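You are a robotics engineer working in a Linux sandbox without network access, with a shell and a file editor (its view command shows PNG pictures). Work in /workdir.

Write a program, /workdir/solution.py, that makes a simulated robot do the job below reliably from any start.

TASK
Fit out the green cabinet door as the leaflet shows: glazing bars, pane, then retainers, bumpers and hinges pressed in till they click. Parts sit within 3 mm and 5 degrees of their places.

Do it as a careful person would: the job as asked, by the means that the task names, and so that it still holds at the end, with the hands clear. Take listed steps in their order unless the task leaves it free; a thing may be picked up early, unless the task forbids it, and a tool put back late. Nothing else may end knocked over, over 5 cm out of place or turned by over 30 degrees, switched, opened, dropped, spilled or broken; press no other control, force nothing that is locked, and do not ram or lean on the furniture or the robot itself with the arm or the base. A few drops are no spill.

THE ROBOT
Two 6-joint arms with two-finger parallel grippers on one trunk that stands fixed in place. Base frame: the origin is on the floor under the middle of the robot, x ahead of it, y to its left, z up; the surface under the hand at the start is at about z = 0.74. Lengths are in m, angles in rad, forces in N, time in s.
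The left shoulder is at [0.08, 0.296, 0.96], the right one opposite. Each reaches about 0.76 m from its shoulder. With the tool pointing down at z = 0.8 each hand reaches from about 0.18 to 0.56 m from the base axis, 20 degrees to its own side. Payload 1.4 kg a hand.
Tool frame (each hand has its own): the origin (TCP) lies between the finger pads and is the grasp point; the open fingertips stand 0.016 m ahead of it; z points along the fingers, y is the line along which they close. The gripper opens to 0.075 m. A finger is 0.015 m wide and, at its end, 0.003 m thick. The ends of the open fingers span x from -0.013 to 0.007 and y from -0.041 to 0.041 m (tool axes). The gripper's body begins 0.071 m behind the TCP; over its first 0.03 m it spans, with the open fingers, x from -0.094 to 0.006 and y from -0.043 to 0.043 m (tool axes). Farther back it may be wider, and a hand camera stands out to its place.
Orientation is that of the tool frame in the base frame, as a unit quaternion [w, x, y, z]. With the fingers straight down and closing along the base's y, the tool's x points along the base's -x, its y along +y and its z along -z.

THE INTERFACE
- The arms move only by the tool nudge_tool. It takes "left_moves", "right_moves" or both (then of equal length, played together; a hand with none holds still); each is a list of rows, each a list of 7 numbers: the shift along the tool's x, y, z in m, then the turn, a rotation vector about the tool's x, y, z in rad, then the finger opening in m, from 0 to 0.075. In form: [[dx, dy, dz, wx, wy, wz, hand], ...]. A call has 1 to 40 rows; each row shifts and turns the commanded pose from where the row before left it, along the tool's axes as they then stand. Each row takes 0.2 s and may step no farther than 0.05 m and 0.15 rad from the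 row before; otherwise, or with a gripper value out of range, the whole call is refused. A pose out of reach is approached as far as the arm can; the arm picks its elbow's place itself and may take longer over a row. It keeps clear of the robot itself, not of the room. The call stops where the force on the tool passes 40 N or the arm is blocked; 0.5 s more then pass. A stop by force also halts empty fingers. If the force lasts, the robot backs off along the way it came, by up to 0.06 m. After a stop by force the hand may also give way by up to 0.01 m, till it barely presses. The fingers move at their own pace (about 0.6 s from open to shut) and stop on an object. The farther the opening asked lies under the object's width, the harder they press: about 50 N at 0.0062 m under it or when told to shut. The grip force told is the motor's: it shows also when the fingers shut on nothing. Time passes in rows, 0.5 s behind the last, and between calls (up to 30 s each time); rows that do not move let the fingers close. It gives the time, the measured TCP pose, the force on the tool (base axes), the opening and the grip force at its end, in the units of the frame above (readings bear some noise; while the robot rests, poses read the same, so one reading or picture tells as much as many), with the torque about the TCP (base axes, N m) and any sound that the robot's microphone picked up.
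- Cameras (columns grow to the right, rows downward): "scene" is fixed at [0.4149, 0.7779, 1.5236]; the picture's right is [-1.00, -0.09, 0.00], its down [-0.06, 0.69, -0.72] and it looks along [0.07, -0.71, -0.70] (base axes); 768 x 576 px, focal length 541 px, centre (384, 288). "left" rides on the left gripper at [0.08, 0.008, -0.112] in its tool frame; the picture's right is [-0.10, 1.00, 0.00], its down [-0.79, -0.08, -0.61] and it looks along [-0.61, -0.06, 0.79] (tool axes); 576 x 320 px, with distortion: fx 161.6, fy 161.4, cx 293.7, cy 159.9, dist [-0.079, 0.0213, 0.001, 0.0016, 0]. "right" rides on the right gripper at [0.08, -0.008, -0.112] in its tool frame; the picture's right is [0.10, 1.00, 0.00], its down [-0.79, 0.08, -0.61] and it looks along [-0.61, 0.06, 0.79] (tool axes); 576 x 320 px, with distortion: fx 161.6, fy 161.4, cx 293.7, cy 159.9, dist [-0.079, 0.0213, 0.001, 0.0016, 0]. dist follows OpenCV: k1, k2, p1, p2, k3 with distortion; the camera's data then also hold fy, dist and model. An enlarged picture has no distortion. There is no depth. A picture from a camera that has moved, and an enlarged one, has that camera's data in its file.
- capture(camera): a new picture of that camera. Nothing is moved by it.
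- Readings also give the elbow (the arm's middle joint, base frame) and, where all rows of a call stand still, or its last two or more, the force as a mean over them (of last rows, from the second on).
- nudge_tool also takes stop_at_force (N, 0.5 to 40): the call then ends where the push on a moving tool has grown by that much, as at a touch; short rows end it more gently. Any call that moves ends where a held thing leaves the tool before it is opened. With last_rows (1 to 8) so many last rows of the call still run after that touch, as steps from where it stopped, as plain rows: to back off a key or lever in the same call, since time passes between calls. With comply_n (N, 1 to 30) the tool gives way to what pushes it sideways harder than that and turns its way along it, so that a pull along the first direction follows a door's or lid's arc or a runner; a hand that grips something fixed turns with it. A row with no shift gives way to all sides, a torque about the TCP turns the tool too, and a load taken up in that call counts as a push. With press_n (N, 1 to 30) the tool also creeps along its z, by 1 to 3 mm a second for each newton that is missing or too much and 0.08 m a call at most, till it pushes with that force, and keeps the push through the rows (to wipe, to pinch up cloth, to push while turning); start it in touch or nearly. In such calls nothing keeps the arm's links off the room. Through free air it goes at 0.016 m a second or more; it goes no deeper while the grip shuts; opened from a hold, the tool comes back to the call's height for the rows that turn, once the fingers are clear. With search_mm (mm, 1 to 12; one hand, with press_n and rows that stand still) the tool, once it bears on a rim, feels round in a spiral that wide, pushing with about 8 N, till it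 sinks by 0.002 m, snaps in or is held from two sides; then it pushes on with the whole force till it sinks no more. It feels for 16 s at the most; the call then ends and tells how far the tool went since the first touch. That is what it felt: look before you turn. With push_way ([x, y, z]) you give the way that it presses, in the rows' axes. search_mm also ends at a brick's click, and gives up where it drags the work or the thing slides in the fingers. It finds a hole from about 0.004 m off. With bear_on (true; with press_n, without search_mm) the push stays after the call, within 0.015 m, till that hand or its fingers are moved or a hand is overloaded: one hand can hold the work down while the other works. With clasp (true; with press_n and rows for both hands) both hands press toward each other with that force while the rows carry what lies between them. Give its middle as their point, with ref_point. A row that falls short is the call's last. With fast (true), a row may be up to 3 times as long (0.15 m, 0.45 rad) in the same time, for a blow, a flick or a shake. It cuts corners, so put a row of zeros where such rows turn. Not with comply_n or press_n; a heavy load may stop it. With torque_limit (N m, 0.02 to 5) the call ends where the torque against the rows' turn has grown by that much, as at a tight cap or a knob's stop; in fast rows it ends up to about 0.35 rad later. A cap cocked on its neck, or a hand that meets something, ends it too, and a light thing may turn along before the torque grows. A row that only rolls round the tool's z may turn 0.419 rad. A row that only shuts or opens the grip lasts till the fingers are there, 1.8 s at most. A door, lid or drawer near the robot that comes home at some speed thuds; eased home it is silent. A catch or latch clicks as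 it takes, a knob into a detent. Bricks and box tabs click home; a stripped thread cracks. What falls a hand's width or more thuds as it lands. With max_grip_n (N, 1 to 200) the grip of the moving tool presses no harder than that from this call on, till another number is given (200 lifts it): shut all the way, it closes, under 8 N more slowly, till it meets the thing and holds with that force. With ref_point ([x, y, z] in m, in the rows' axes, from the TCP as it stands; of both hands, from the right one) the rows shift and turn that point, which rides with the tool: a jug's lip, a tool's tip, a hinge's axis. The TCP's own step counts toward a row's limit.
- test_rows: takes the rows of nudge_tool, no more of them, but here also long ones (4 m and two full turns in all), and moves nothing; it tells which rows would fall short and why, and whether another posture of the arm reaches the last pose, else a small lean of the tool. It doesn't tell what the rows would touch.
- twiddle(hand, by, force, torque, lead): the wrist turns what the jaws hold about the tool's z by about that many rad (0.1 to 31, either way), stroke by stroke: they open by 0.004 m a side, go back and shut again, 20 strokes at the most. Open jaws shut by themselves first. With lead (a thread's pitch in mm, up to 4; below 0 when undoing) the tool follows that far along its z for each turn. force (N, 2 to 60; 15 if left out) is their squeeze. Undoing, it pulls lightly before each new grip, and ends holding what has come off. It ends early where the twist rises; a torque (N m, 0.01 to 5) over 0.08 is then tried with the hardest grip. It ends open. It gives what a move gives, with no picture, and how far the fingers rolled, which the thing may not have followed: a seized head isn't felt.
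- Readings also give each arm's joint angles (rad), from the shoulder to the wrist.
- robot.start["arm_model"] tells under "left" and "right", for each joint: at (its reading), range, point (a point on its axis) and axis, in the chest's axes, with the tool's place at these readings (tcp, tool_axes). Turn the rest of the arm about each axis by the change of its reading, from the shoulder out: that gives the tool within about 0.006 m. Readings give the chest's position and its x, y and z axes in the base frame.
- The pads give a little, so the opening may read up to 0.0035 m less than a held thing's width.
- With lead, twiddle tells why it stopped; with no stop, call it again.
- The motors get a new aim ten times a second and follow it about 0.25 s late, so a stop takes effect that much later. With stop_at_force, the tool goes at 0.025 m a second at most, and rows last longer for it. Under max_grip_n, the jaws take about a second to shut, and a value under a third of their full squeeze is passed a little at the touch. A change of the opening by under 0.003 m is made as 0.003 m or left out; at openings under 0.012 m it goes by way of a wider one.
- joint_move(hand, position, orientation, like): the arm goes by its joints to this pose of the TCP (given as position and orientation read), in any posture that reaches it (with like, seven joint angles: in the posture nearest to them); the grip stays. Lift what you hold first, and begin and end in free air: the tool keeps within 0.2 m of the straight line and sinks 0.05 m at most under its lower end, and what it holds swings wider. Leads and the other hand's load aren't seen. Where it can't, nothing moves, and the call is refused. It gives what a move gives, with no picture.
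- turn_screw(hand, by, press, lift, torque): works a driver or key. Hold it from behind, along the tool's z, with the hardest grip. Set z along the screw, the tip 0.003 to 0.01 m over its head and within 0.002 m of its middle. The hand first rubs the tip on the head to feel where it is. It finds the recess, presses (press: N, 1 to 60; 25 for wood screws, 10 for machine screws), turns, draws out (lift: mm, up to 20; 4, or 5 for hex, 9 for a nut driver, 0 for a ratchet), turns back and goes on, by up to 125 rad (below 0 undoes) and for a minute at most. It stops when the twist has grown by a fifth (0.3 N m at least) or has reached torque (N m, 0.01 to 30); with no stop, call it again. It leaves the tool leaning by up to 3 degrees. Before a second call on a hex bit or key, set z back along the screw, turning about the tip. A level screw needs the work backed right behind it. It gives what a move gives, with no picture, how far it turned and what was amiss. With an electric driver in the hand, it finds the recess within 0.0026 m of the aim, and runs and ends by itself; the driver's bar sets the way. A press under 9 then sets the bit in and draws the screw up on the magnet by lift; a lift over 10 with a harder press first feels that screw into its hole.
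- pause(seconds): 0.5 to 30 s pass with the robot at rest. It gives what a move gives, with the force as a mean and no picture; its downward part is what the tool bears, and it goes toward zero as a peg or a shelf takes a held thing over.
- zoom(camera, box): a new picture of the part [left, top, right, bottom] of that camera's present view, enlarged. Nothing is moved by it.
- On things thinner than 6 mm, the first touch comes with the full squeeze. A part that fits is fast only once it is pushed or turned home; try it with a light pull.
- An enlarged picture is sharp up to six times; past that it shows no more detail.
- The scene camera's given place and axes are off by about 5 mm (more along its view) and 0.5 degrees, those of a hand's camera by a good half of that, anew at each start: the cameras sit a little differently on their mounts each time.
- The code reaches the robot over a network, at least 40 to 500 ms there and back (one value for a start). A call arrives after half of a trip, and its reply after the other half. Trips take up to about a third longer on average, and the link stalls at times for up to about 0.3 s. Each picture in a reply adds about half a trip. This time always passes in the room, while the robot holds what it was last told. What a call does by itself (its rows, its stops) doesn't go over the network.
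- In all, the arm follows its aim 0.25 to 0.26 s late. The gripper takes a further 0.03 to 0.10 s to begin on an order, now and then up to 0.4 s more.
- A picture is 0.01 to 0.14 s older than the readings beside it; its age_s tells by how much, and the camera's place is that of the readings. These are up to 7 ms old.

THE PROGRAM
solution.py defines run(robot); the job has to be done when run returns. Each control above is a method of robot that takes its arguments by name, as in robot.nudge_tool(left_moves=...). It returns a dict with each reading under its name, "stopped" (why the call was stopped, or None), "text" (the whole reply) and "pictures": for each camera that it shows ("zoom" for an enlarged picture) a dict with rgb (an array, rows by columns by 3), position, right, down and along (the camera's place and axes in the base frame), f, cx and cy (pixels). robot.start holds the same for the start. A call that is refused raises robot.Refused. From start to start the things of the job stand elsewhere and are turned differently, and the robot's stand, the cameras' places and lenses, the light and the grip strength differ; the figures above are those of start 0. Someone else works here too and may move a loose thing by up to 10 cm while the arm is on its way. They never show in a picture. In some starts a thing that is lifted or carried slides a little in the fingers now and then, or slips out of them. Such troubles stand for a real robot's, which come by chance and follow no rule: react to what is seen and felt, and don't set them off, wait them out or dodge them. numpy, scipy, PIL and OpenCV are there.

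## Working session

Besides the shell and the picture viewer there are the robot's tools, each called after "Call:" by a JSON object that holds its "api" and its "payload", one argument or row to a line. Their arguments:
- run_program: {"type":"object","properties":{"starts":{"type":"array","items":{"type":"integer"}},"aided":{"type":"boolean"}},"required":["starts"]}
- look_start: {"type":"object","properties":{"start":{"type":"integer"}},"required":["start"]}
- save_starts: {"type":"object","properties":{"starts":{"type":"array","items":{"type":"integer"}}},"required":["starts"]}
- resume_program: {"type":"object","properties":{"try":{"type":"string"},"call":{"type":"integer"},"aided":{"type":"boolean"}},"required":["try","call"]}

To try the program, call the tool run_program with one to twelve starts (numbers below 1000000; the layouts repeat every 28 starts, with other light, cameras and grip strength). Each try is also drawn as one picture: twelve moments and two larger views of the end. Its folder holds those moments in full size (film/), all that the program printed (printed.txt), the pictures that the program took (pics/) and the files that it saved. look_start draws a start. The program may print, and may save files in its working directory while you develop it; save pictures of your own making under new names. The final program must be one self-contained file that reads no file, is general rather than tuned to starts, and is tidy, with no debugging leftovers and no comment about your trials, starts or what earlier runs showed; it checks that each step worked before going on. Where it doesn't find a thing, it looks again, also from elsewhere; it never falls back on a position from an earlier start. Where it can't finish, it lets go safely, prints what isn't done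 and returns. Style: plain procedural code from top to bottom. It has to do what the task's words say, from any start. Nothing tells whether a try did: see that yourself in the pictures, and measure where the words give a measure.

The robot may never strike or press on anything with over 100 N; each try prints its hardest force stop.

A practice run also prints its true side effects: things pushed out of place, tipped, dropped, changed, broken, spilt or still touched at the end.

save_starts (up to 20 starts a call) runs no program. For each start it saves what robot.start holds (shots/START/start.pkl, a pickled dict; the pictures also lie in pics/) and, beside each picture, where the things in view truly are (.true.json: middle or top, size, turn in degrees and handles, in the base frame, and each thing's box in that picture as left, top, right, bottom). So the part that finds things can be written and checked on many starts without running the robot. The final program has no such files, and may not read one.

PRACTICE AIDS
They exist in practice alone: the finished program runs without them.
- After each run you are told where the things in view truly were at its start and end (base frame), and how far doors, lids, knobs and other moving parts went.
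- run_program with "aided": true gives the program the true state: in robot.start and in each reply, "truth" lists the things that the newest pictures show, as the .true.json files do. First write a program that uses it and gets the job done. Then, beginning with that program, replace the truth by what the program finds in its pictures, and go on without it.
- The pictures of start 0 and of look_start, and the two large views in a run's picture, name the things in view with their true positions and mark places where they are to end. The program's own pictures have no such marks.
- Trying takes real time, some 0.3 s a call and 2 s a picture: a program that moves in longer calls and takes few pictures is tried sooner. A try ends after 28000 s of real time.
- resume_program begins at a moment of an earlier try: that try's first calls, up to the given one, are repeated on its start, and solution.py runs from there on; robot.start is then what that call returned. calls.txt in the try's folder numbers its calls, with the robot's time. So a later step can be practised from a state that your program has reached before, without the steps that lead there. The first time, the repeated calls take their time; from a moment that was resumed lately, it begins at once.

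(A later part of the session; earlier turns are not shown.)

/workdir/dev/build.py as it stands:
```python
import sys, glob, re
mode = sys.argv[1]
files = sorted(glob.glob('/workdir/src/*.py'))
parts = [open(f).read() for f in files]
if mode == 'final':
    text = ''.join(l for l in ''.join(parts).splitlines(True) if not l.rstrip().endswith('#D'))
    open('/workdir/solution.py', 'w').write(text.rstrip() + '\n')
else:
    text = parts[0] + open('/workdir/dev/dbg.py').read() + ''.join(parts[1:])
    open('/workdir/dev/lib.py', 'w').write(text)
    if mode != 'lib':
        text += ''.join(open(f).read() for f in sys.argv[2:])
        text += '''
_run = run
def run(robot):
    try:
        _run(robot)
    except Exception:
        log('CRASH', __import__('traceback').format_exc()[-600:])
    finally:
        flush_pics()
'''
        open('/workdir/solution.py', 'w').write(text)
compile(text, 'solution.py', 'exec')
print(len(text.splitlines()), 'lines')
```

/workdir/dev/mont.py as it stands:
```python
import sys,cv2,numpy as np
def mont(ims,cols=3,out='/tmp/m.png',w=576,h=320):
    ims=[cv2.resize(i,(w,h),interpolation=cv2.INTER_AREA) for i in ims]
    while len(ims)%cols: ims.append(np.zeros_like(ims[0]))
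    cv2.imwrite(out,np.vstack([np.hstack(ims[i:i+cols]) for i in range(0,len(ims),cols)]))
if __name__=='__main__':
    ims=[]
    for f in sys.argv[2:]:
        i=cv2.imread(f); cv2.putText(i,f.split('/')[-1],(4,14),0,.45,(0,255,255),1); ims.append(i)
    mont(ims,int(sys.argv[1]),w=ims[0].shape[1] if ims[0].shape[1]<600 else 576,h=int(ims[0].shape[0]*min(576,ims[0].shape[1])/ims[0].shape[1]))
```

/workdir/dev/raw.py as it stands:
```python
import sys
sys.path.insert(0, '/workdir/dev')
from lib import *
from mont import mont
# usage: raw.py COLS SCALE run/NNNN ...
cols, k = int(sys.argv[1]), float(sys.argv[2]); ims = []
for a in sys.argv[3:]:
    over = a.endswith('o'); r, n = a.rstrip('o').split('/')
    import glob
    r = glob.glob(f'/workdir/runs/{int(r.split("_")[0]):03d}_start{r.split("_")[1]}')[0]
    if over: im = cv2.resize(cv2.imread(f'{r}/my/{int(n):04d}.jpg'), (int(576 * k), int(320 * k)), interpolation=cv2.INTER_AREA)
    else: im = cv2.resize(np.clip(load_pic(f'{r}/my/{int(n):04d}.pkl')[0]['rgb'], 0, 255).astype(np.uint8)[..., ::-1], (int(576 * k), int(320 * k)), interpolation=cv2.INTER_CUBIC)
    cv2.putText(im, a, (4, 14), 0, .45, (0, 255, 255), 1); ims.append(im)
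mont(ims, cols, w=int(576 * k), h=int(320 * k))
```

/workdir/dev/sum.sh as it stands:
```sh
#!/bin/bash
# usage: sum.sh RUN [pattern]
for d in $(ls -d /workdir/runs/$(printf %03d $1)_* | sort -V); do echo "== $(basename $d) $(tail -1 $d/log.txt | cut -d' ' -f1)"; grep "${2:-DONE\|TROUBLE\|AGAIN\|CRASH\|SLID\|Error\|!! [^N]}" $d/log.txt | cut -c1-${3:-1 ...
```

View /tmp/m.png

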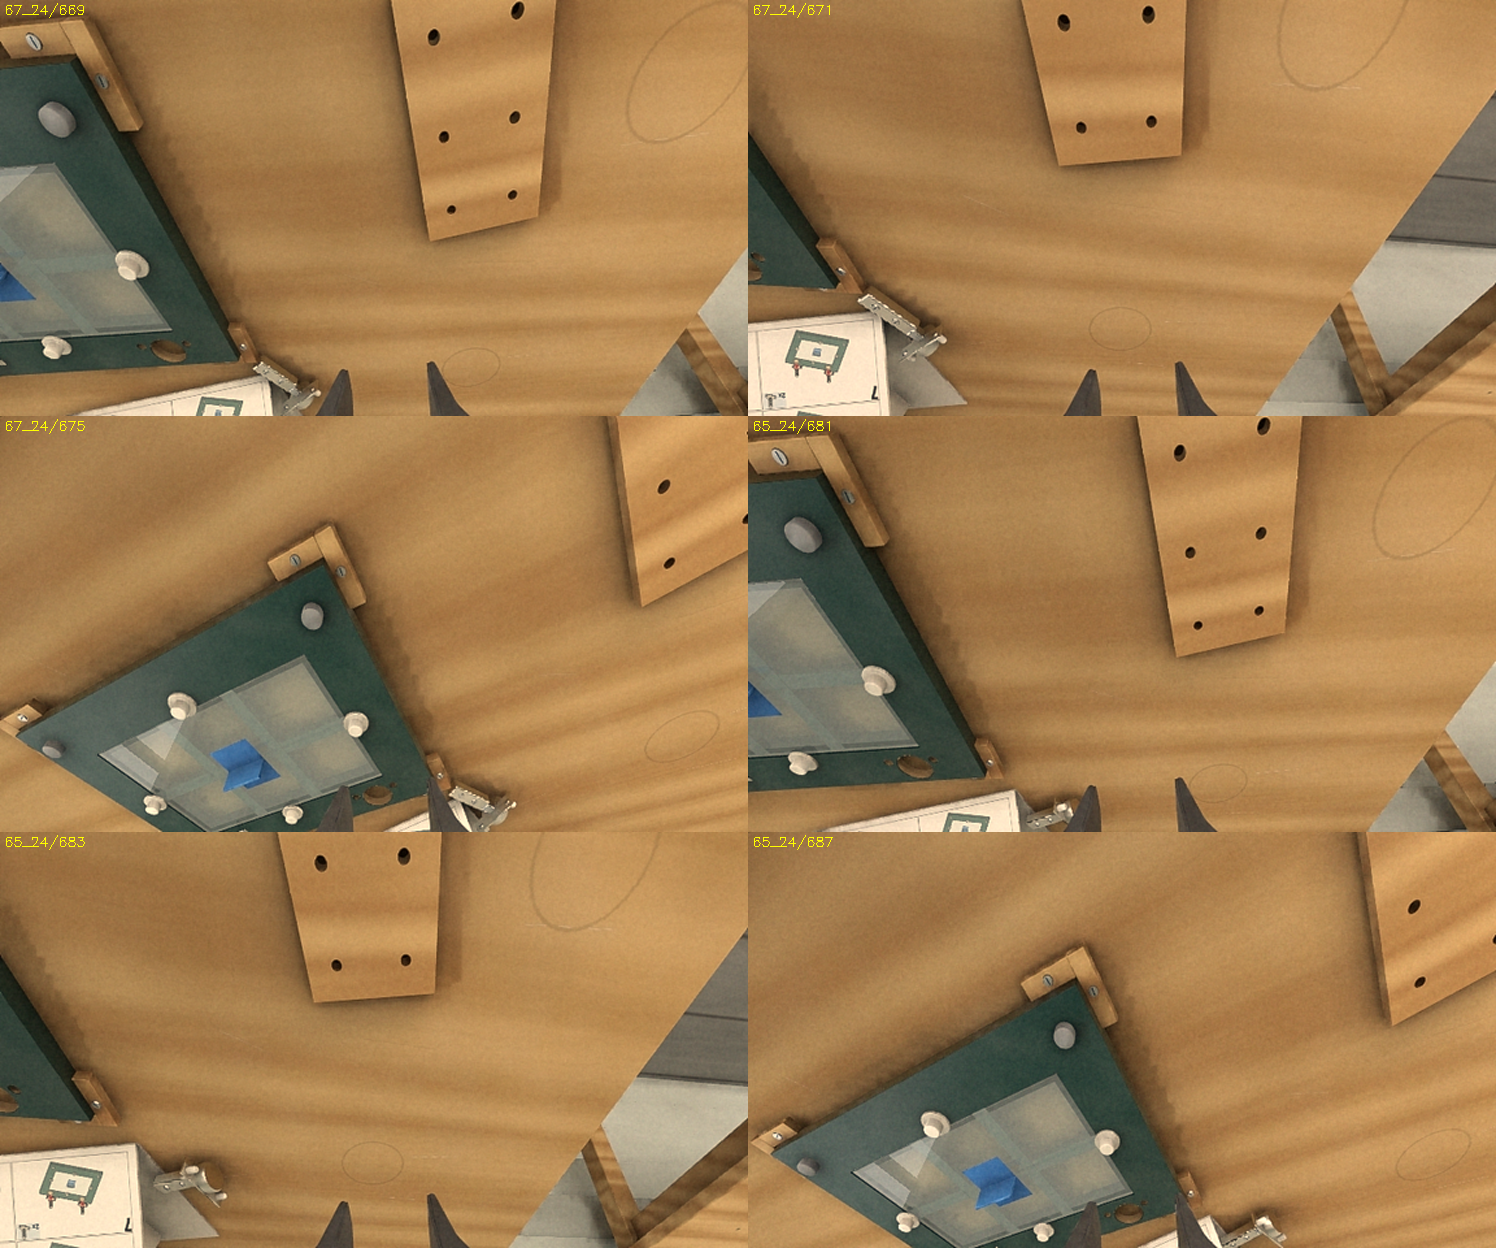

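```bash
cd /workdir; for d in runs/0[2-6][0-9]_*; do [ -f $d/log.txt ] || continue; awk -v d=$(basename $d) '/PICK/{p=$0; n++} /TROUBLE a part slipped|TROUBLE the .* is not in the fingers/{split(p,a," "); s=$0; sub(/.*hand /,"",s); print d, "pick#" n, a[3],a[4],a[5], substr(s,1,90)}' $d/log.txt; done; echo; for d in runs/0[2-6][0-9]_*; do grep -l "slipped out" $d/printed.txt 2>/dev/null; done | grep "038\|063\|064"; echo full runs: $(grep -l FINISHED runs/*/log.txt | wc -l)
```

```text
020_start14 pick#3 right retainer [87. 134/247s TROUBLE the retainer is not in the fingers
021_start4 pick#8 left retainer [-55.1 489/651s TROUBLE the retainer is not in the fingers
027_start1 pick#4 left short bar 238/374s TROUBLE the short bar is not in the fingers ['-1 0 11 y-90 t0', '-69 284 6 y-96 t
031_start37 pick#12 left hinge [94.7 ['187 293 18 y-94 t92', '161 426 40 y-110 t0']
032_start1 pick#3 left short bar ['0 1 11 y-90 t0', '-40 304 6 y-89 t0', '0 -41 11 y-90 t0']
033_start66 pick#4 right pane [-71.6 ['-82 -350 17 y-1 t0']
036_start62 pick#1 left long bar 42/62s SETUP TROUBLE a part slipped out of the left hand
037_start102 pick#3 left short bar []
037_start103 pick#5 right pane [-84.9 ['-95 -318 17 y-23 t0']
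048_start59 pick#8 left short bar ['-1 0 11 y-90 t0', '0 -41 11 y-90 t0', '-94 338 6 y96 t180']
051_start62 pick#1 left toppled hinge 57/81s TROUBLE the toppled hinge is not in the fingers ['37 226 40 y-15 t0', '147 338 31 y
055_start59 pick#1 left long bar ['-20 246 6 y-2 t0', '-19 203 6 y-90 t0', '-78 341 6 y-85 t0']
056_start58 pick#14 left toppled hinge 838/1210s TROUBLE the toppled hinge is not in the fingers ['204 378 17 y-65 t93', '108 -11
056_start61 pick#11 left hinge [69. ['79 310 40 y-97 t0', '162 442 17 y-102 t93']
060_start59 pick#10 left short bar ['-1 1 11 y-90 t0', '-1 -40 11 y-90 t0', '-148 31 7 y-180 t90']
061_start120 pick#4 right pane [-0.2 ['-15 -319 17 y-11 t0']
061_start123 pick#3 left short bar ['0 1 11 y-90 t0', '-7 201 7 y-93 t90', '0 -40 11 y-90 t0']
065_start24 pick#14 left hinge [186.3 ['108 -110 50 y-90 t0', '220 235 18 y-157 t91']
067_start24 pick#1 left hinge [182.5 ['108 -110 50 y-90 t0', '178 217 18 y124 t92']

runs/038_start117/printed.txt
runs/063_start21/printed.txt
runs/063_start22/printed.txt
runs/064_start24/printed.txt
full runs: 77
```

```bash
cd /workdir; python3 dev/build.py dev
```

```text
1653 lines
```

Call:
{"api": "run_program", "payload": {
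  "starts": [52,80,153,44,49,55],
  "aided": true
}}

```text
start 52: the program ran to its end; ended at 988 s after 683 calls; force stops 0; side effects: none; picture: runs/068_start52/film.png
truly, at the start (base frame, m): long glazing bar middle [0.474, 0.202, 0.746], turned 2.0 degrees; short glazing bar middle [0.461, 0.257, 0.746], turned -88.0 degrees; short glazing bar middle [0.495, 0.289, 0.746], turned -90.0 degrees; clear pane middle [0.455, -0.368, 0.757], turned 19.0 degrees; glass retainer middle [0.403, 0.393, 0.758], turned -79.0 degrees; glass retainer middle [0.454, 0.402, 0.758], turned -79.0 degrees; glass retainer middle [0.505, 0.412, 0.758], turned -79.0 degrees; glass retainer middle [0.412, 0.346, 0.758], turned -79.0 degrees; stem bumper middle [0.463, 0.355, 0.757], turned -79.0 degrees; stem bumper middle [0.514, 0.365, 0.757], turned -79.0 degrees; cup hinge middle [0.646, 0.26, 0.78], turned -104.0 degrees; cup hinge middle [0.725, 0.263, 0.78], turned -126.0 degrees; green door frame middle [0.535, -0.05, 0.751], turned -90.0 degrees; fittings block middle [0.458, 0.379, 0.748], turned -79.0 degrees
truly, at the end (base frame, m): long glazing bar middle [0.534, -0.049, 0.751], turned -90.0 degrees; short glazing bar middle [0.535, -0.008, 0.751], turned -90.0 degrees; short glazing bar middle [0.534, -0.09, 0.751], turned -90.0 degrees; clear pane middle [0.534, -0.049, 0.774], turned 90.0 degrees; glass retainer middle [0.621, -0.049, 0.765], turned -123.0 degrees; glass retainer middle [0.534, 0.088, 0.765], turned -116.0 degrees; glass retainer middle [0.447, -0.049, 0.765], turned -133.0 degrees; glass retainer middle [0.534, -0.186, 0.765], turned -128.0 degrees; stem bumper middle [0.429, -0.204, 0.763], turned -138.0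 degrees; stem bumper middle [0.429, 0.106, 0.763], turned -114.0 degrees; cup hinge middle [0.642, -0.159, 0.79], turned -90.0 degrees; cup hinge middle [0.642, 0.061, 0.79], turned -90.0 degrees; fittings block middle [0.457, 0.379, 0.748], turned -80.0 degrees

start 80: the program ran to its end; ended at 989 s after 668 calls; force stops 0; side effects: none; picture: runs/068_start80/film.png
truly, at the start (base frame, m): long glazing bar middle [0.474, 0.202, 0.746], turned 2.0 degrees; short glazing bar middle [0.461, 0.257, 0.746], turned -88.0 degrees; short glazing bar middle [0.495, 0.289, 0.746], turned -90.0 degrees; clear pane middle [0.455, -0.368, 0.757], turned 19.0 degrees; glass retainer middle [0.403, 0.393, 0.758], turned -79.0 degrees; glass retainer middle [0.454, 0.402, 0.758], turned -79.0 degrees; glass retainer middle [0.505, 0.412, 0.758], turned -79.0 degrees; glass retainer middle [0.412, 0.345, 0.758], turned -79.0 degrees; stem bumper middle [0.463, 0.355, 0.757], turned -79.0 degrees; stem bumper middle [0.514, 0.365, 0.757], turned -79.0 degrees; cup hinge middle [0.646, 0.26, 0.78], turned -104.0 degrees; cup hinge middle [0.725, 0.263, 0.78], turned -126.0 degrees; green door frame middle [0.535, -0.05, 0.751], turned -90.0 degrees; fittings block middle [0.458, 0.379, 0.748], turned -79.0 degrees
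truly, at the end (base frame, m): long glazing bar middle [0.535, -0.05, 0.751], turned -90.0 degrees; short glazing bar middle [0.535, -0.091, 0.751], turned -90.0 degrees; short glazing bar middle [0.535, -0.008, 0.751], turned -90.0 degrees; clear pane middle [0.535, -0.05, 0.774], turned 90.0 degrees; glass retainer middle [0.621, -0.05, 0.765], turned -124.0 degrees; glass retainer middle [0.535, 0.087, 0.765], turned -117.0 degrees; glass retainer middle [0.447, -0.049, 0.765], turned -134.0 degrees; glass retainer middle [0.534, -0.187, 0.765], turned -128.0 degrees; stem bumper middle [0.429, -0.204, 0.763], turned -138.0 degrees; stem bumper middle [0.43, 0.106, 0.763], turned -114.0 degrees; cup hinge middle [0.642, -0.16, 0.79], turned -90.0 degrees; cup hinge middle [0.642, 0.06, 0.79], turned -90.0 degrees; fittings block middle [0.458, 0.378, 0.748], turned -79.0 degrees

start 153: the program ran to its end; ended at 441 s after 339 calls; force stops 0; side effects: none; picture: runs/068_start153/film.png
truly, at the start (base frame, m): long glazing bar middle [0.564, 0.176, 0.746], turned 3.0 degrees; short glazing bar middle [0.381, 0.236, 0.746], turned -81.0 degrees; short glazing bar middle [0.502, 0.288, 0.746], turned -85.0 degrees; clear pane middle [0.504, -0.356, 0.757], turned 5.0 degrees; glass retainer middle [0.394, 0.434, 0.758], turned -112.0 degrees; glass retainer middle [0.442, 0.415, 0.758], turned -112.0 degrees; glass retainer middle [0.49, 0.396, 0.758], turned -112.0 degrees; glass retainer middle [0.376, 0.389, 0.758], turned -112.0 degrees; stem bumper middle [0.424, 0.37, 0.757], turned -112.0 degrees; stem bumper middle [0.473, 0.351, 0.757], turned -112.0 degrees; cup hinge middle [0.745, 0.23, 0.78], turned -113.0 degrees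; cup hinge middle [0.632, 0.32, 0.78], turned -110.0 degrees; fittings block middle [0.433, 0.392, 0.748], turned -112.0 degrees; green door frame middle [0.535, -0.05, 0.751], turned -90.0 degrees
truly, at the end (base frame, m): long glazing bar middle [0.534, -0.05, 0.751], turned -90.0 degrees; short glazing bar middle [0.535, -0.091, 0.751], turned -90.0 degrees; short glazing bar middle [0.534, -0.008, 0.751], turned -90.0 degrees; clear pane middle [0.544, -0.157, 0.779], turned 63.0 degrees; glass retainer middle [0.394, 0.434, 0.758], turned -112.0 degrees; glass retainer middle [0.442, 0.415, 0.758], turned -112.0 degrees; glass retainer middle [0.49, 0.396, 0.758], turned -112.0 degrees; glass retainer middle [0.376, 0.389, 0.758], turned -112.0 degrees; stem bumper middle [0.424, 0.37, 0.757], turned -112.0 degrees; stem bumper middle [0.473, 0.351, 0.757], turned -112.0 degrees; cup hinge middle [0.745, 0.23, 0.78], turned -113.0 degrees; cup hinge middle [0.632, 0.32, 0.78], turned -110.0 degrees; fittings block middle [0.433, 0.392, 0.748], turned -112.0 degrees
Trying again: a part slipped out of the right hand.
Trying again: no pane was found.
Trying again: no pane was found.
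Trying again: no pane was found.
Trying again: no pane was found.
Trying again: no pane was found.
Trying again: no pane was found.
Trying again: no pane was found.
Trying again: no pane was found.
Trying again: no pane was found.
Stopped: the pane could not be fitted. Not done: pane, retainer, retainer, retainer, retainer, bumper, bumper, hinge, hinge.

start 44: the program ran to its end; ended at 894 s after 627 calls; force stops 0; side effects: none; picture: runs/068_start44/film.png
truly, at the start (base frame, m): long glazing bar middle [0.534, 0.185, 0.746], turned -6.0 degrees; short glazing bar middle [0.496, 0.246, 0.746], turned -81.0 degrees; short glazing bar middle [0.478, 0.299, 0.746], turned -93.0 degrees; clear pane middle [0.588, -0.392, 0.757], turned -17.0 degrees; glass retainer middle [0.371, 0.402, 0.758], turned -63.0 degrees; glass retainer middle [0.417, 0.425, 0.758], turned -63.0 degrees; glass retainer middle [0.464, 0.448, 0.758], turned -63.0 degrees; glass retainer middle [0.392, 0.359, 0.758], turned -63.0 degrees; stem bumper middle [0.439, 0.382, 0.757], turned -63.0 degrees; stem bumper middle [0.485, 0.405, 0.757], turned -63.0 degrees; cup hinge middle [0.641, 0.257, 0.78], turned -101.0 degrees; cup hinge middle [0.732, 0.331, 0.78], turned -96.0 degrees; green door frame middle [0.535, -0.05, 0.751], turned -90.0 degrees; fittings block middle [0.428, 0.403, 0.748], turned -63.0 degrees
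truly, at the end (base frame, m): long glazing bar middle [0.535, -0.05, 0.751], turned -90.0 degrees; short glazing bar middle [0.535, -0.009, 0.751], turned -90.0 degrees; short glazing bar middle [0.536, -0.091, 0.751], turned -90.0 degrees; clear pane middle [0.534, -0.05, 0.774], turned 90.0 degrees; glass retainer middle [0.535, -0.187, 0.765], turned -127.0 degrees; glass retainer middle [0.535, 0.087, 0.765], turned -106.0 degrees; glass retainer middle [0.448, -0.05, 0.765], turned -124.0 degrees; glass retainer middle [0.622, -0.05, 0.765], turned -103.0 degrees; stem bumper middle [0.43, -0.205, 0.763], turned -129.0 degrees; stem bumper middle [0.43, 0.105, 0.763], turned -105.0 degrees; cup hinge middle [0.642, -0.16, 0.79], turned -89.0 degrees; cup hinge middle [0.642, 0.06, 0.79], turned -89.0 degrees; fittings block middle [0.426, 0.402, 0.748], turned -64.0 degrees

start 49: the program ran to its end; ended at 1094 s after 701 calls; force stops 0; side effects: none; picture: runs/068_start49/film.png
truly, at the start (base frame, m): long glazing bar middle [0.496, 0.193, 0.746], turned -1.0 degrees; short glazing bar middle [0.413, 0.248, 0.746], turned -94.0 degrees; short glazing bar middle [0.495, 0.289, 0.746], turned -90.0 degrees; clear pane middle [0.485, -0.387, 0.757], turned 27.0 degrees; glass retainer middle [0.372, 0.427, 0.758], turned -110.0 degrees; glass retainer middle [0.421, 0.409, 0.758], turned -110.0 degrees; glass retainer middle [0.47, 0.391, 0.758], turned -110.0 degrees; glass retainer middle [0.356, 0.382, 0.758], turned -110.0 degrees; stem bumper middle [0.404, 0.364, 0.757], turned -110.0 degrees; stem bumper middle [0.453, 0.346, 0.757], turned -110.0 degrees; cup hinge middle [0.633, 0.271, 0.78], turned -85.0 degrees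; cup hinge middle [0.72, 0.375, 0.78], turned -120.0 degrees; green door frame middle [0.535, -0.05, 0.751], turned -90.0 degrees; fittings block middle [0.413, 0.386, 0.748], turned -110.0 degrees
truly, at the end (base frame, m): long glazing bar middle [0.535, -0.05, 0.751], turned -90.0 degrees; short glazing bar middle [0.535, -0.009, 0.751], turned -90.0 degrees; short glazing bar middle [0.535, -0.092, 0.751], turned -90.0 degrees; clear pane middle [0.536, -0.05, 0.774], turned 90.0 degrees; glass retainer middle [0.622, -0.05, 0.765], turned -166.0 degrees; glass retainer middle [0.535, 0.087, 0.765], turned -152.0 degrees; glass retainer middle [0.448, -0.05, 0.765], turned -162.0 degrees; glass retainer middle [0.535, -0.187, 0.765], turned -175.0 degrees; stem bumper middle [0.43, -0.205, 0.763], turned -173.0 degrees; cup hinge middle [0.642, -0.16, 0.79], turned -91.0 degrees; cup hinge middle [0.642, 0.06, 0.79], turned -90.0 degrees; fittings block middle [0.413, 0.386, 0.748], turned -110.0 degrees
Trying again: the short bar is no longer where it was.
Trying again: the retainer is no longer where it was.

start 55: the program ran to its end; ended at 1071 s after 777 calls; force stops 0; side effects: none; picture: runs/068_start55/film.png
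truly, at the start (base frame, m): long glazing bar middle [0.56, 0.193, 0.746], turned 1.0 degrees; short glazing bar middle [0.435, 0.234, 0.746], turned -88.0 degrees; short glazing bar middle [0.541, 0.283, 0.746], turned -92.0 degrees; clear pane middle [0.415, -0.364, 0.757], turned 10.0 degrees; glass retainer middle [0.365, 0.422, 0.758], turned -105.0 degrees; glass retainer middle [0.415, 0.409, 0.758], turned -105.0 degrees; glass retainer middle [0.465, 0.395, 0.758], turned -105.0 degrees; glass retainer middle [0.352, 0.376, 0.758], turned -105.0 degrees; stem bumper middle [0.402, 0.362, 0.757], turned -105.0 degrees; stem bumper middle [0.453, 0.348, 0.757], turned -105.0 degrees; cup hinge middle [0.734, 0.263, 0.78], turned -118.0 degrees; cup hinge middle [0.686, 0.371, 0.78], turned -60.0 degrees; green door frame middle [0.535, -0.05, 0.751], turned -90.0 degrees; fittings block middle [0.409, 0.385, 0.748], turned -105.0 degrees
truly, at the end (base frame, m): long glazing bar middle [0.535, -0.049, 0.751], turned -90.0 degrees; short glazing bar middle [0.534, -0.09, 0.751], turned -90.0 degrees; short glazing bar middle [0.535, -0.008, 0.751], turned -90.0 degrees; clear pane middle [0.534, -0.049, 0.774], turned 90.0 degrees; glass retainer middle [0.621, -0.049, 0.765], turned -162.0 degrees; glass retainer middle [0.534, 0.088, 0.765], turned -148.0 degrees; glass retainer middle [0.447, -0.049, 0.765], turned -163.0 degrees; glass retainer middle [0.534, -0.186, 0.765], turned -163.0 degrees; stem bumper middle [0.429, -0.204, 0.763], turned -171.0 degrees; stem bumper middle [0.429, 0.106, 0.763], turned -142.0 degrees; cup hinge middle [0.642, 0.061, 0.79], turned -90.0 degrees; cup hinge middle [0.642, -0.159, 0.79], turned -90.0 degrees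; fittings block middle [0.408, 0.389, 0.748], turned -108.0 degrees
Trying again: the short bar has slid too far in the fingers.
```

```bash
cd /workdir; dev/sum.sh 68 "PICK left hinge\|STAGED\|TROUBLE [^n]\|AGAIN\|SLID\|thud\|force on\|CRASH\|reach" 150; grep -A22 "PICK right pane" runs/068_start153/log.txt | cut -c1-220 | head -40
```

```text
== 068_start44 625/888s
522/738s PICK left hinge [104.5 314. 0.1] yaw -11 tilt 32
549/775s STAGED [-105. 70. 22.] -106 70 62 y-90 t0
593/838s PICK left hinge [195.4 385.8 -0. ] yaw -4 tilt 52
== 068_start49 699/1088s
109/173s TROUBLE the short bar is no longer where it was ['0 0 11 y-90 t0', '-122 298 6 y-94 t0', '-11 328 6 y-90 t0']
312/472s TROUBLE the retainer is no longer where it was ['-163 477 18 y-110 t0', '-114 459 18 y-110 t0', '-65 441 18 y-110 t0', '-179 432 18 y-110 t0'
544/845s PICK left hinge [96.9 324.5 0.2] yaw 4 tilt 31
575/892s STAGED [-105. 70. 22.] -102 69 62 y-90 t0
631/979s PICK left hinge [181.1 429.8 0. ] yaw -34 tilt 70
662/1031s STAGED [-105. 70. 22.] -104 68 62 y-91 t0
664/1033s PICK left hinge [-105. 70. 22.] yaw 0 tilt 46
== 068_start52 681/982s
540/771s PICK left hinge [107.7 312. 0.3] yaw -13 tilt 37
568/812s STAGED [-105. 70. 22.] -102 69 62 y-90 t0
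616/884s PICK left hinge [186.3 316.8 0.1] yaw -37 tilt 70
645/930s STAGED [-105. 70. 22.] -104 70 62 y-90 t0
647/932s PICK left hinge [-105. 70. 22.] yaw 0 tilt 50
== 068_start55 775/1065s
116/162s SLID short bar [-3.1 -0. -13.2 -2.3 231.1 2.3]
116/162s TROUBLE the short bar has slid too far in the fingers ['0 1 11 y-90 t0', '-101 285 93 y-88 t13', '6 333 6 y-92 t0']
373/504s AGAIN
422/559s AGAIN
536/721s SLID retainer [0.6 -0.4 2.1 -3.8 2.7 -0. ]
626/853s PICK left hinge [149.8 424.1 0.1] yaw 27 tilt 46
655/895s STAGED [-105. 70. 22.] -103 70 62 y-90 t0
707/968s PICK left hinge [192.5 317.8 0.1] yaw -28 tilt 70
743/1022s STAGED [-105. 70. 22.] -104 69 62 y-90 t0
745/1024s PICK left hinge [-105. 70. 22.] yaw 0 tilt 47
== 068_start80 666/982s
526/770s PICK left hinge [108.9 312.5 0.1] yaw -13 tilt 37
556/814s STAGED [-105. 70. 22.] -105 69 62 y-90 t0
602/884s PICK left hinge [186.5 317.7 0.1] yaw -36 tilt 70
631/932s STAGED [-105. 70. 22.] -107 68 62 y-90 t0
633/934s PICK left hinge [-105. 70. 22.] yaw 0 tilt 49
== 068_start153 
226/285s TROUBLE a part slipped out of the right hand ['9 -107 39 y63 t0']
338/436s CRASH Traceback (most recent call last):
210/262s PICK right pane [-31.6 -309.7 -0.6] yaw 5 tilt 29
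215/269s  part 1.0 320 [-31.3 -308.9 -1.8] [0.4 0.8 -1.2 -5.3 2.6 -2.7] 0.99
217/271s  part 0.99 351 [-31.5 -309.4 -1.9] [-0.3 -0.4 -0.1 -5.5 3.1 0.5] 0.98
219/274s  grasp miss [1.5 0.1 -0.8]
220/276s  width 0.0027 57.2 [11.3 -0.1 21.9]
223/279s  held 0.97 75 [0.3 0.3 0.1 0.7 0.7 -0.7] slid 0.97 75 [0.3 0.3 0.1 0.7 0.7 -0.7]
223/279s  up [-40.1 -308.1 105.9] 2 truth -41 -306 105 y5 t3
226/285s  !! stopped in row 16 (right hand): the held thing left the tool; the commanded pose is now the measured one []
226/285s TROUBLE a part slipped out of the right hand ['9 -107 39 y63 t0']
226/285s  where play < follow < travel < carry < put_in < fit_part [array([-439.2, 80.8, 1661.6, 1208.1, 1547.6, -9.3]), array([311.6, 871.1, 983.7, 964.8, 1186.9, -888.1])]
226/285s CHECKPOINT trouble226 226
233/296s  travel lead [-5.6 22.9 -25.3 -0.9 -3.4 1.2]
235/297s  travel lead [-7.7 22.6 -24.5 5.8 -3.3 1.9]
242/306s TROUBLE no pane was found ['9 -107 39 y63 t0']
242/306s  where find < fetch < put_in < fit_part [array([-439.2, 80.8, 1661.6, 1208.1, 1547.6, -9.3]), array([837.7, 471.4, 1245.8, 1284.5, 1635.7, 512.9])]
242/306s CHECKPOINT trouble242 242
247/314s  travel lead [0.7 31.3 -33.3 6.7 -0.1 10.3]
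254/322s TROUBLE no pane was found ['9 -107 39 y63 t0']
254/322s  where find < fetch < put_in < fit_part [array([-439.2, 80.8, 1661.6, 1208.1, 1547.6, -9.3]), array([837.5, 458.2, 1259.3, 1279.3, 1634.9, 510.2])]
254/322s CHECKPOINT trouble254 254
266/339s TROUBLE no pane was found ['9 -107 39 y63 t0']
266/339s  where find < fetch < put_in < fit_part [array([-439.2, 80.8, 1661.6, 1208.1, 1547.6, -9.3]), array([833. , 464.3, 1260.3, 1286. , 1634.8, 509.5])]
266/339s CHECKPOINT trouble266 266
```

```bash
cd /workdir; cat src/d_see.py
```

```text
# ---------------------------------------------------------------- matching shapes to pictures

WOOD_RGB = np.array([175.0, 130.0, 78.0])


def project(picture, points):
    return points[..., :2] / np.maximum(points[..., 2:], 1e-3) * picture['f'] + picture['centre']


def rays(picture, pixels):
    return np.c_[(pixels - picture['centre']) / picture['f'], np.ones(len(pixels))]


def appearance(rgb):
    level = np.log(rgb + 6)
    return np.stack([1 - (level[..., 0] - level[..., 2]) / 0.77, level[..., 1] - np.log(136)], -1)


def entry(solid, eye, directions):
    """How far along each ray it enters the convex solid."""
    planes = solid['planes']
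    rate = planes[:, :3] @ directions.T
    rate[rate == 0] = 1e-12
    t = -(planes[:, :3] @ eye + planes[:, 3])[:, None] / rate
    near, far = np.where(rate < 0, t, 0).max(0), np.where(rate > 0, t, np.inf).min(0)
    if 'round' in solid:
        off = eye[:2] - solid['round'][:2]
        a, b = directions[:, 0] ** 2 + directions[:, 1] ** 2 + 1e-12, directions[:, :2] @ off
        root = np.sqrt(np.maximum(b * b - a * (off @ off - solid['round'][2] ** 2), 0))
        near, far = np.maximum(near, (-b - root) / a), np.minimum(far, (-b + root) / a)
    return np.where((near < far) & (near > 0), near, np.inf)


def cast(bodies, directions):
    """Depth and look of what each ray meets. A body is a shape and its pose before the camera."""
    depth, look = np.full(len(directions), np.inf), np.full(len(directions), WOOD)
    for shape, T in bodies:
        eye, local = inv(T)[:3, 3], directions @ T[:3, :3]
        for solid in shape:
            t = entry(solid, eye, local)
            hit = np.flatnonzero(t < depth)
            on_top = eye[2] + t[hit] * local[hit, 2] > solid['corners'][-1, 2] - 2e-5
            if solid['look'] == GREEN:
                # A painted side that is seen at a glancing angle mirrors what lies behind it.
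                face = (solid['planes'] @ np.c_[eye + t[hit, None] * local[hit], np.ones(len(hit))].T).argmax(0)
                shows = on_top | (np.abs(local[hit, face % 3]) > 0.1 * np.linalg.norm(local[hit], axis=1))
                hit, on_top = hit[shows], on_top[shows]
            look[hit] = np.where(on_top, solid['look'], SIDE_LOOK.get(solid['look'], solid['look']))
            depth[hit] = t[hit]
    return depth, look


def outline(shape, eye):
    """Points along all edges of a shape, and the edges' directions there."""
    points, tangents = [], []
    for solid in shape:
        lines = list(solid['lines'])
        if 'round' in solid:
            x, y, r, low, high = solid['round']
            a = np.linspace(0, 2 * np.pi, int(2 * np.pi * r / (0.5 * MM)), endpoint=False)
            for z in (low, high):
                points.append(np.c_[x + r * np.cos(a), y + r * np.sin(a), np.full(len(a), z)])
                tangents.append(np.c_[-np.sin(a), np.cos(a), 0 * a])
            toward = np.arctan2(eye[1] - y, eye[0] - x)
            aside = np.arccos(min(1, r / np.hypot(eye[0] - x, eye[1] - y)))
            for b in (toward - aside, toward + aside):
                lines.append([np.array([x + r * np.cos(b), y + r * np.sin(b), z]) for z in (low, high)])
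        for p, q in lines:
            count = int(np.linalg.norm(q - p) / (0.7 * MM)) + 1
            points.append(p + np.outer((np.arange(count) + 0.5) / count, q - p))
            tangents.append(np.tile((q - p) / np.linalg.norm(q - p), (count, 1)))
    return np.vstack(points), np.vstack(tangents)


def visible_edges(picture, shape, T, others):
    """The edge points that show in the picture: point, pixel, normal and the looks on both sides."""
    points, tangents = outline(shape, inv(T)[:3, 3])
    seen = apply(T, points)
    pixels = project(picture, seen)
    size = np.array(picture['rgb'].shape[1::-1])
    keep = (seen[:, 2] > 0.02) & (pixels > 6).all(1) & (pixels < size - 7).all(1)
    points, seen, pixels = points[keep], seen[keep], pixels[keep]
    along = project(picture, seen + 1e-5 * tangents[keep] @ T[:3, :3].T) - pixels
    along /= np.linalg.norm(along, axis=1)[:, None] + 1e-12
    bodies = [(shape, T)] + others
    cells = np.c_[pixels // 4, seen[:, 2] // 0.003, np.arctan2(along[:, 1], along[:, 0]) % np.pi // 0.5]
    keep = np.unique(cells @ [1, 1e3, 1e6, 1e9], return_index=True)[1]
    keep = keep[cast(bodies, rays(picture, pixels[keep]))[0] > seen[keep, 2] - 0.7 * MM]
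    points, pixels, normals = points[keep], pixels[keep], along[keep, ::-1] * [1, -1]
    beside = np.vstack([pixels + k * normals for k in (-2.5, -0.15, 0.15, 2.5)])
    look = cast(bodies, rays(picture, beside))[1].reshape(4, -1)
    keep = (look[0] == look[1]) & (look[2] == look[3]) & (look[1] != look[2]) & (look < HAND).all(0)
    return points[keep], pixels[keep], normals[keep], look[1, keep], look[2, keep]


def find_edges(picture, pixels, normals, inner, outer, reach):
    """How far along its normal each edge really lies, and whether it was found at all."""
    s = np.arange(-reach - 3, reach + 3.01, 0.5)
    profile = 0
    for k in (-1.2, 0, 1.2):
        at = ((pixels + k * normals[:, ::-1] * [1, -1])[:, None] + s[:, None] * normals[:, None]).astype(np.float32)
        strip = cv2.remap(picture['rgb'], at[..., 0], at[..., 1], cv2.INTER_CUBIC, borderMode=cv2.BORDER_REPLICATE)
        profile = profile + strip / 3
    profile = np.maximum(profile, 0)
    looks = appearance(profile)
    before, after = looks[:, :-10], looks[:, 10:]
    inner, outer = LOOKS[inner][:, None], LOOKS[outer][:, None]
    wanted = (outer - inner)[..., :2]
    telling = wanted / (outer ** 2 + inner ** 2)[..., 2:]
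    step = ((after - before) * telling).sum(2) / (wanted * telling).sum(2)
    unlike = (((after - outer[..., :2]) / outer[..., 2:]) ** 2
              + ((before - inner[..., :2]) / inner[..., 2:]) ** 2).sum(2) / 6
    change = profile[:, 8:] - profile[:, :-8]
    slope = ((profile[:, 6:-2] + profile[:, 5:-3] - profile[:, 3:-5] - profile[:, 2:-6]) * change).sum(2)
    slope /= np.linalg.norm(change, axis=2) + 1
    middle = slope[:, 1:-1]
    peak = (middle >= slope[:, :-2]) & (middle > slope[:, 2:]) & (middle > 6) & (step > 0.25)
    score = peak * np.minimum(step, 1) * np.sqrt(np.abs(middle)) / (1 + unlike) / (1 + 0.5 * (s[5:-5] / reach) ** 2)
    i, j = np.arange(len(pixels)), score.argmax(1) + 1
    a, b, c = slope[i, j - 1], slope[i, j], slope[i, j + 1]
    return s[j + 4] + 0.25 * (c - a) / np.maximum(2 * b - a - c, 1e-6), score.max(1) > 0


def match(pictures, shape, guess, spread, others, reaches, riders=(), start=None):
    """Fit a shape's pose before the camera to its edges in pictures taken from one place.

    spread is the guess's uncertainty along the shape's axes, others are bodies that stay put and riders
    bodies that move with it. Gives the pose, the share of edges that agree (of all, and of those that
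    run in the worst direction), their count and a score.
    """
    T = guess if start is None else start
    prior = np.diag(1 / np.square(spread)) if np.ndim(spread) == 1 else np.linalg.inv(spread)
    for reach in reaches:
        found, expected = [np.zeros((0, 7))], np.zeros((2, 2))
        for picture in pictures:
            around = list(others) + [(rider, T @ place) for rider, place in riders]
            points, pixels, normals, inner, outer = visible_edges(picture, shape, T, around)
            if len(points):
                offset, ok = find_edges(picture, pixels, normals, inner, outer, reach)
                edges = pixels + offset[:, None] * normals
                picture['dbg'][id(shape)] = (pixels, edges, ok)  #D
                slack = np.maximum(1, picture['f'] * 0.22 * MM / apply(T, points)[:, 2:])
                found.append(np.c_[points, rays(picture, edges)[:, :2], normals * picture['f'] / slack][ok])
                expected += normals.T @ normals
        points, edges, normals = np.split(np.vstack(found), [3, 5], axis=1)
        if len(points) < 6:
            return dict(pose=T, share=0.0, weakest=0.0, count=0, score=0.0)
        for scale in np.geomspace(reach, max(reach / 6, 0.6), 8):
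            seen = apply(T, points)
            miss = ((edges - seen[:, :2] / seen[:, 2:]) * normals).sum(1)
            pull = np.c_[normals, -(normals * seen[:, :2]).sum(1) / seen[:, 2]] / seen[:, 2:] @ T[:3, :3]
            J = np.c_[pull, np.cross(points, pull)]
            weight = 1 / (1 + (miss / scale) ** 2) ** 2 / max(scale, 1.5) ** 2
            info = J.T @ (J * weight[:, None]) + prior
            T = moved(T, np.linalg.solve(info, J.T @ (weight * miss) + prior @ between(T, guess)))
    agreeing, away = normals[np.abs(miss) < 1.5], between(T, guess)
    agreeing /= np.linalg.norm(agreeing, axis=1)[:, None]
    count, share = len(agreeing), len(agreeing) / np.trace(expected)
    weakest = np.linalg.eigvals(np.linalg.solve(expected + np.eye(2), agreeing.T @ agreeing)).real.min()
    score = count * np.sqrt(share) * np.exp(-0.07 * np.sqrt(away @ prior @ away))
    return dict(pose=T, share=share, weakest=weakest, count=count, score=score)


def best_of(fits):
    return max(fits, key=lambda fit: fit['score'])


def search(pictures, shape, fit, guess, spread, others, reaches, steps, riders=()):
    """Try to better a fit by matching anew from poses that lie some steps off it."""
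    for step in steps:
        for sign in (1, -1):
            start = moved(fit['pose'], sign * np.array(step))
            fit = best_of([fit, match(pictures, shape, guess, spread, others, reaches, riders, start)])
    return fit


def surface_map(picture, kind):
    """1 where a pixel has the colour of that kind of surface."""
    rgb = cv2.GaussianBlur(picture['rgb'], (0, 0), 0.7)
    cool, bright = np.moveaxis(appearance(rgb), -1, 0)
    green = np.log((rgb[..., 1] + 6) / (rgb[..., 0] + 6))
    masks = {GREEN: (cool > 0.6) & (cool < 2) & (bright < -0.4) & (green > 0.1),
             BLUE: (cool > 1.9) & (rgb[..., 2] > 1.2 * rgb[..., 1]),
             WHITE: (cool > 0.55) & (cool < 1.3) & (bright > 0.05),
             GREY: (cool > 0.7) & (cool < 1.6) & (bright > -0.9) & (bright < 0.2) & (green < 0.14),
             METAL: (cool > 0.5) & (cool < 1.4) & (bright > -0.5)}
    return masks[kind].astype(np.float32)


def candidates(picture, camera, shape, kind, level, yaws, hidden, cell, count):
    """Likely poses of a shape that stands on the table, from a top view of its colour at one level."""
    half = int(0.5 / cell)
    ground = (np.mgrid[-half:half + 1, -half:half + 1].T * cell).reshape(-1, 2)
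    ahead = camera[:2, 2] / np.linalg.norm(camera[:2, 2])
    ground = ground + camera[:2, 3] + 0.2 * ahead
    pixels = project(picture, apply(inv(camera), np.c_[ground, np.full(len(ground), level)]))
    pixels = pixels.reshape(2 * half + 1, -1, 2).astype(np.float32)
    evidence = 2 * surface_map(picture, kind) - 1
    height, width = evidence.shape
    coarse = np.mgrid[1:width:4, 1:height:4].T
    covered = np.isfinite(cast(hidden, rays(picture, coarse.reshape(-1, 2)))[0]).reshape(coarse.shape[:2])
    evidence[cv2.resize(covered.astype(np.uint8), (width, height), interpolation=cv2.INTER_NEAREST) > 0] = 0
    top_view = cv2.remap(evidence, pixels[..., 0], pixels[..., 1], cv2.INTER_LINEAR)
    solids = [solid for solid in shape if solid['look'] == kind]
    radius = int(max(np.linalg.norm(s['corners'][:, :2], axis=1).max() for s in solids) / cell) + 7
    grid = (np.mgrid[-radius:radius + 1, -radius:radius + 1].T * cell).reshape(-1, 2)
    best, best_yaw = np.full(top_view.shape, -1.0), np.zeros(top_view.shape)
    for yaw in yaws:
        local = np.c_[grid @ rot([0, 0, yaw])[:2, :2], np.full(len(grid), -1e3)]
        inside = np.isfinite(cast([(solids, flat(0, 0, -1e3))], local)[0]).reshape(2 * radius + 1, -1)
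        distance = cv2.distanceTransform((~inside).astype(np.uint8), cv2.DIST_L2, 3)
        rim = (distance > 2) & (distance < 6)
        score = cv2.filter2D(top_view, -1, (inside / inside.sum() - rim / rim.sum()).astype(np.float32) / 2)
        best_yaw[score > best], best = yaw, np.maximum(best, score)
    found = []
    while len(found) < count and best.max() > 0.3:
        row, column = np.unravel_index(best.argmax(), best.shape)
        found.append((flat(*ground[row * (2 * half + 1) + column], 0, best_yaw[row, column]), best.max()))
        cv2.circle(best, (int(column), int(row)), 12, -1, -1)
    return found
```

```bash
cd /workdir; grep -h -A1 "TROUBLE a part slipped" runs/0[3-6][0-9]_*/log.txt | grep "where" | sed 's/\[.*//' | cut -d' ' -f3- | sort | uniq -c; for f in runs/0[3-6][0-9]_*/log.txt; do awk -v d=$f '/PICK/{st="lift"} / up /{st="later"} /SLID/{if ($0 !~ /retainer|bumper/) print st, $3,$4}' $f; done | sed 's/\[.*//' | sort | uniq -c; python3 dev/raw.py 2 1.2 68_153/$(ls runs/068_start153/my/*.pkl | xargs -n1 basename | sed 's/.pkl//' | awk '$1>226' | sed -n 4p) 68_153/$(ls runs/068_start153/my/*.pkl | xargs -n1 basename | sed 's/.pkl//' | awk '$1>226' | sed -n 5p); cat dev/e30.py dev/e25.py
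```

```text
      1 where play < follow < glide < pick < put_in < fit_part 
      1 where play < follow < glide < pick < set_down < fetch_hinge < fetch < put_in < fit_part 
      1 where play < follow < travel < carry < put_in < fit_part 
     10 later hinge 
      1 later long bar
      6 later pane 
     11 later short bar
      6 lift hinge 
      2 lift pane 
      7 lift short bar

_fit_part = fit_part
def fit_part(hands, name, kind, target, fitted):
    hand = hands['left']
    if len(fitted) == 10 + int(abs(hand['robot'].start['left_position'][0]) * 1e4) % 2:
        stand_clear(hands); take_turn(hands, 'left'); hand['mishaps'] = 0
        place = find(hand, [(kind, 0)], fitted)[1]
        set_grip(hand, 0.0)
        k = dict(kind, grip=np.array([-25, 0, 70]) * MM)
        tilt = choose_tilt(hand, k, [place, place @ flat(0.075, 0, -0.03)], 29)
        if tilt is not None:
            travel(hand, raised(grasp_of(k, place, tilt), 0.05))
            glide(hand, grasp_of(k, place, tilt))
            glide(hand, grasp_of(k, place @ flat(0.075, 0, -0.012), tilt))
            set_grip(hand, 0.03)
            rise(hand, 0.1)
            whole_view(hand)
            log('TEST', len(fitted), true_part('hinge', place[:3, 3]))
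            checkpoint('toppled', *hands.values(), fitted)
    return _fit_part(hands, name, kind, target, fitted)
def run(robot):
    hands = DBG['hands'] = {name: make_hand(robot, name) for name in ('left', 'right')}
    fitted = []
    hand = take_turn(hands, 'left')
    get_bearings(hand)
    rolls = int(abs(robot.start['left_position'][0]) * 1e4) % 3 + 1
    try:
        for name, part, target in STEPS[:2]:
            fit_part(hands, name, KINDS[part], target, fitted)
        kind = KINDS['short bar']
        home = place = find(hand, [(kind, 0)], fitted)[1]
        for k in range(rolls):
            place = roll_back(hand, kind, place, -k, fitted)
        set_down(hand, rolled(kind, -rolls), place, home, fitted)
        hand['wary'] = True
        log('TEST', rolls)
        name, part, target = STEPS[2]
        fit_part(hands, name, KINDS[part], target, fitted)
    except Exception as t:
        log('CRASH', __import__('traceback').format_exc()[-400:])
```

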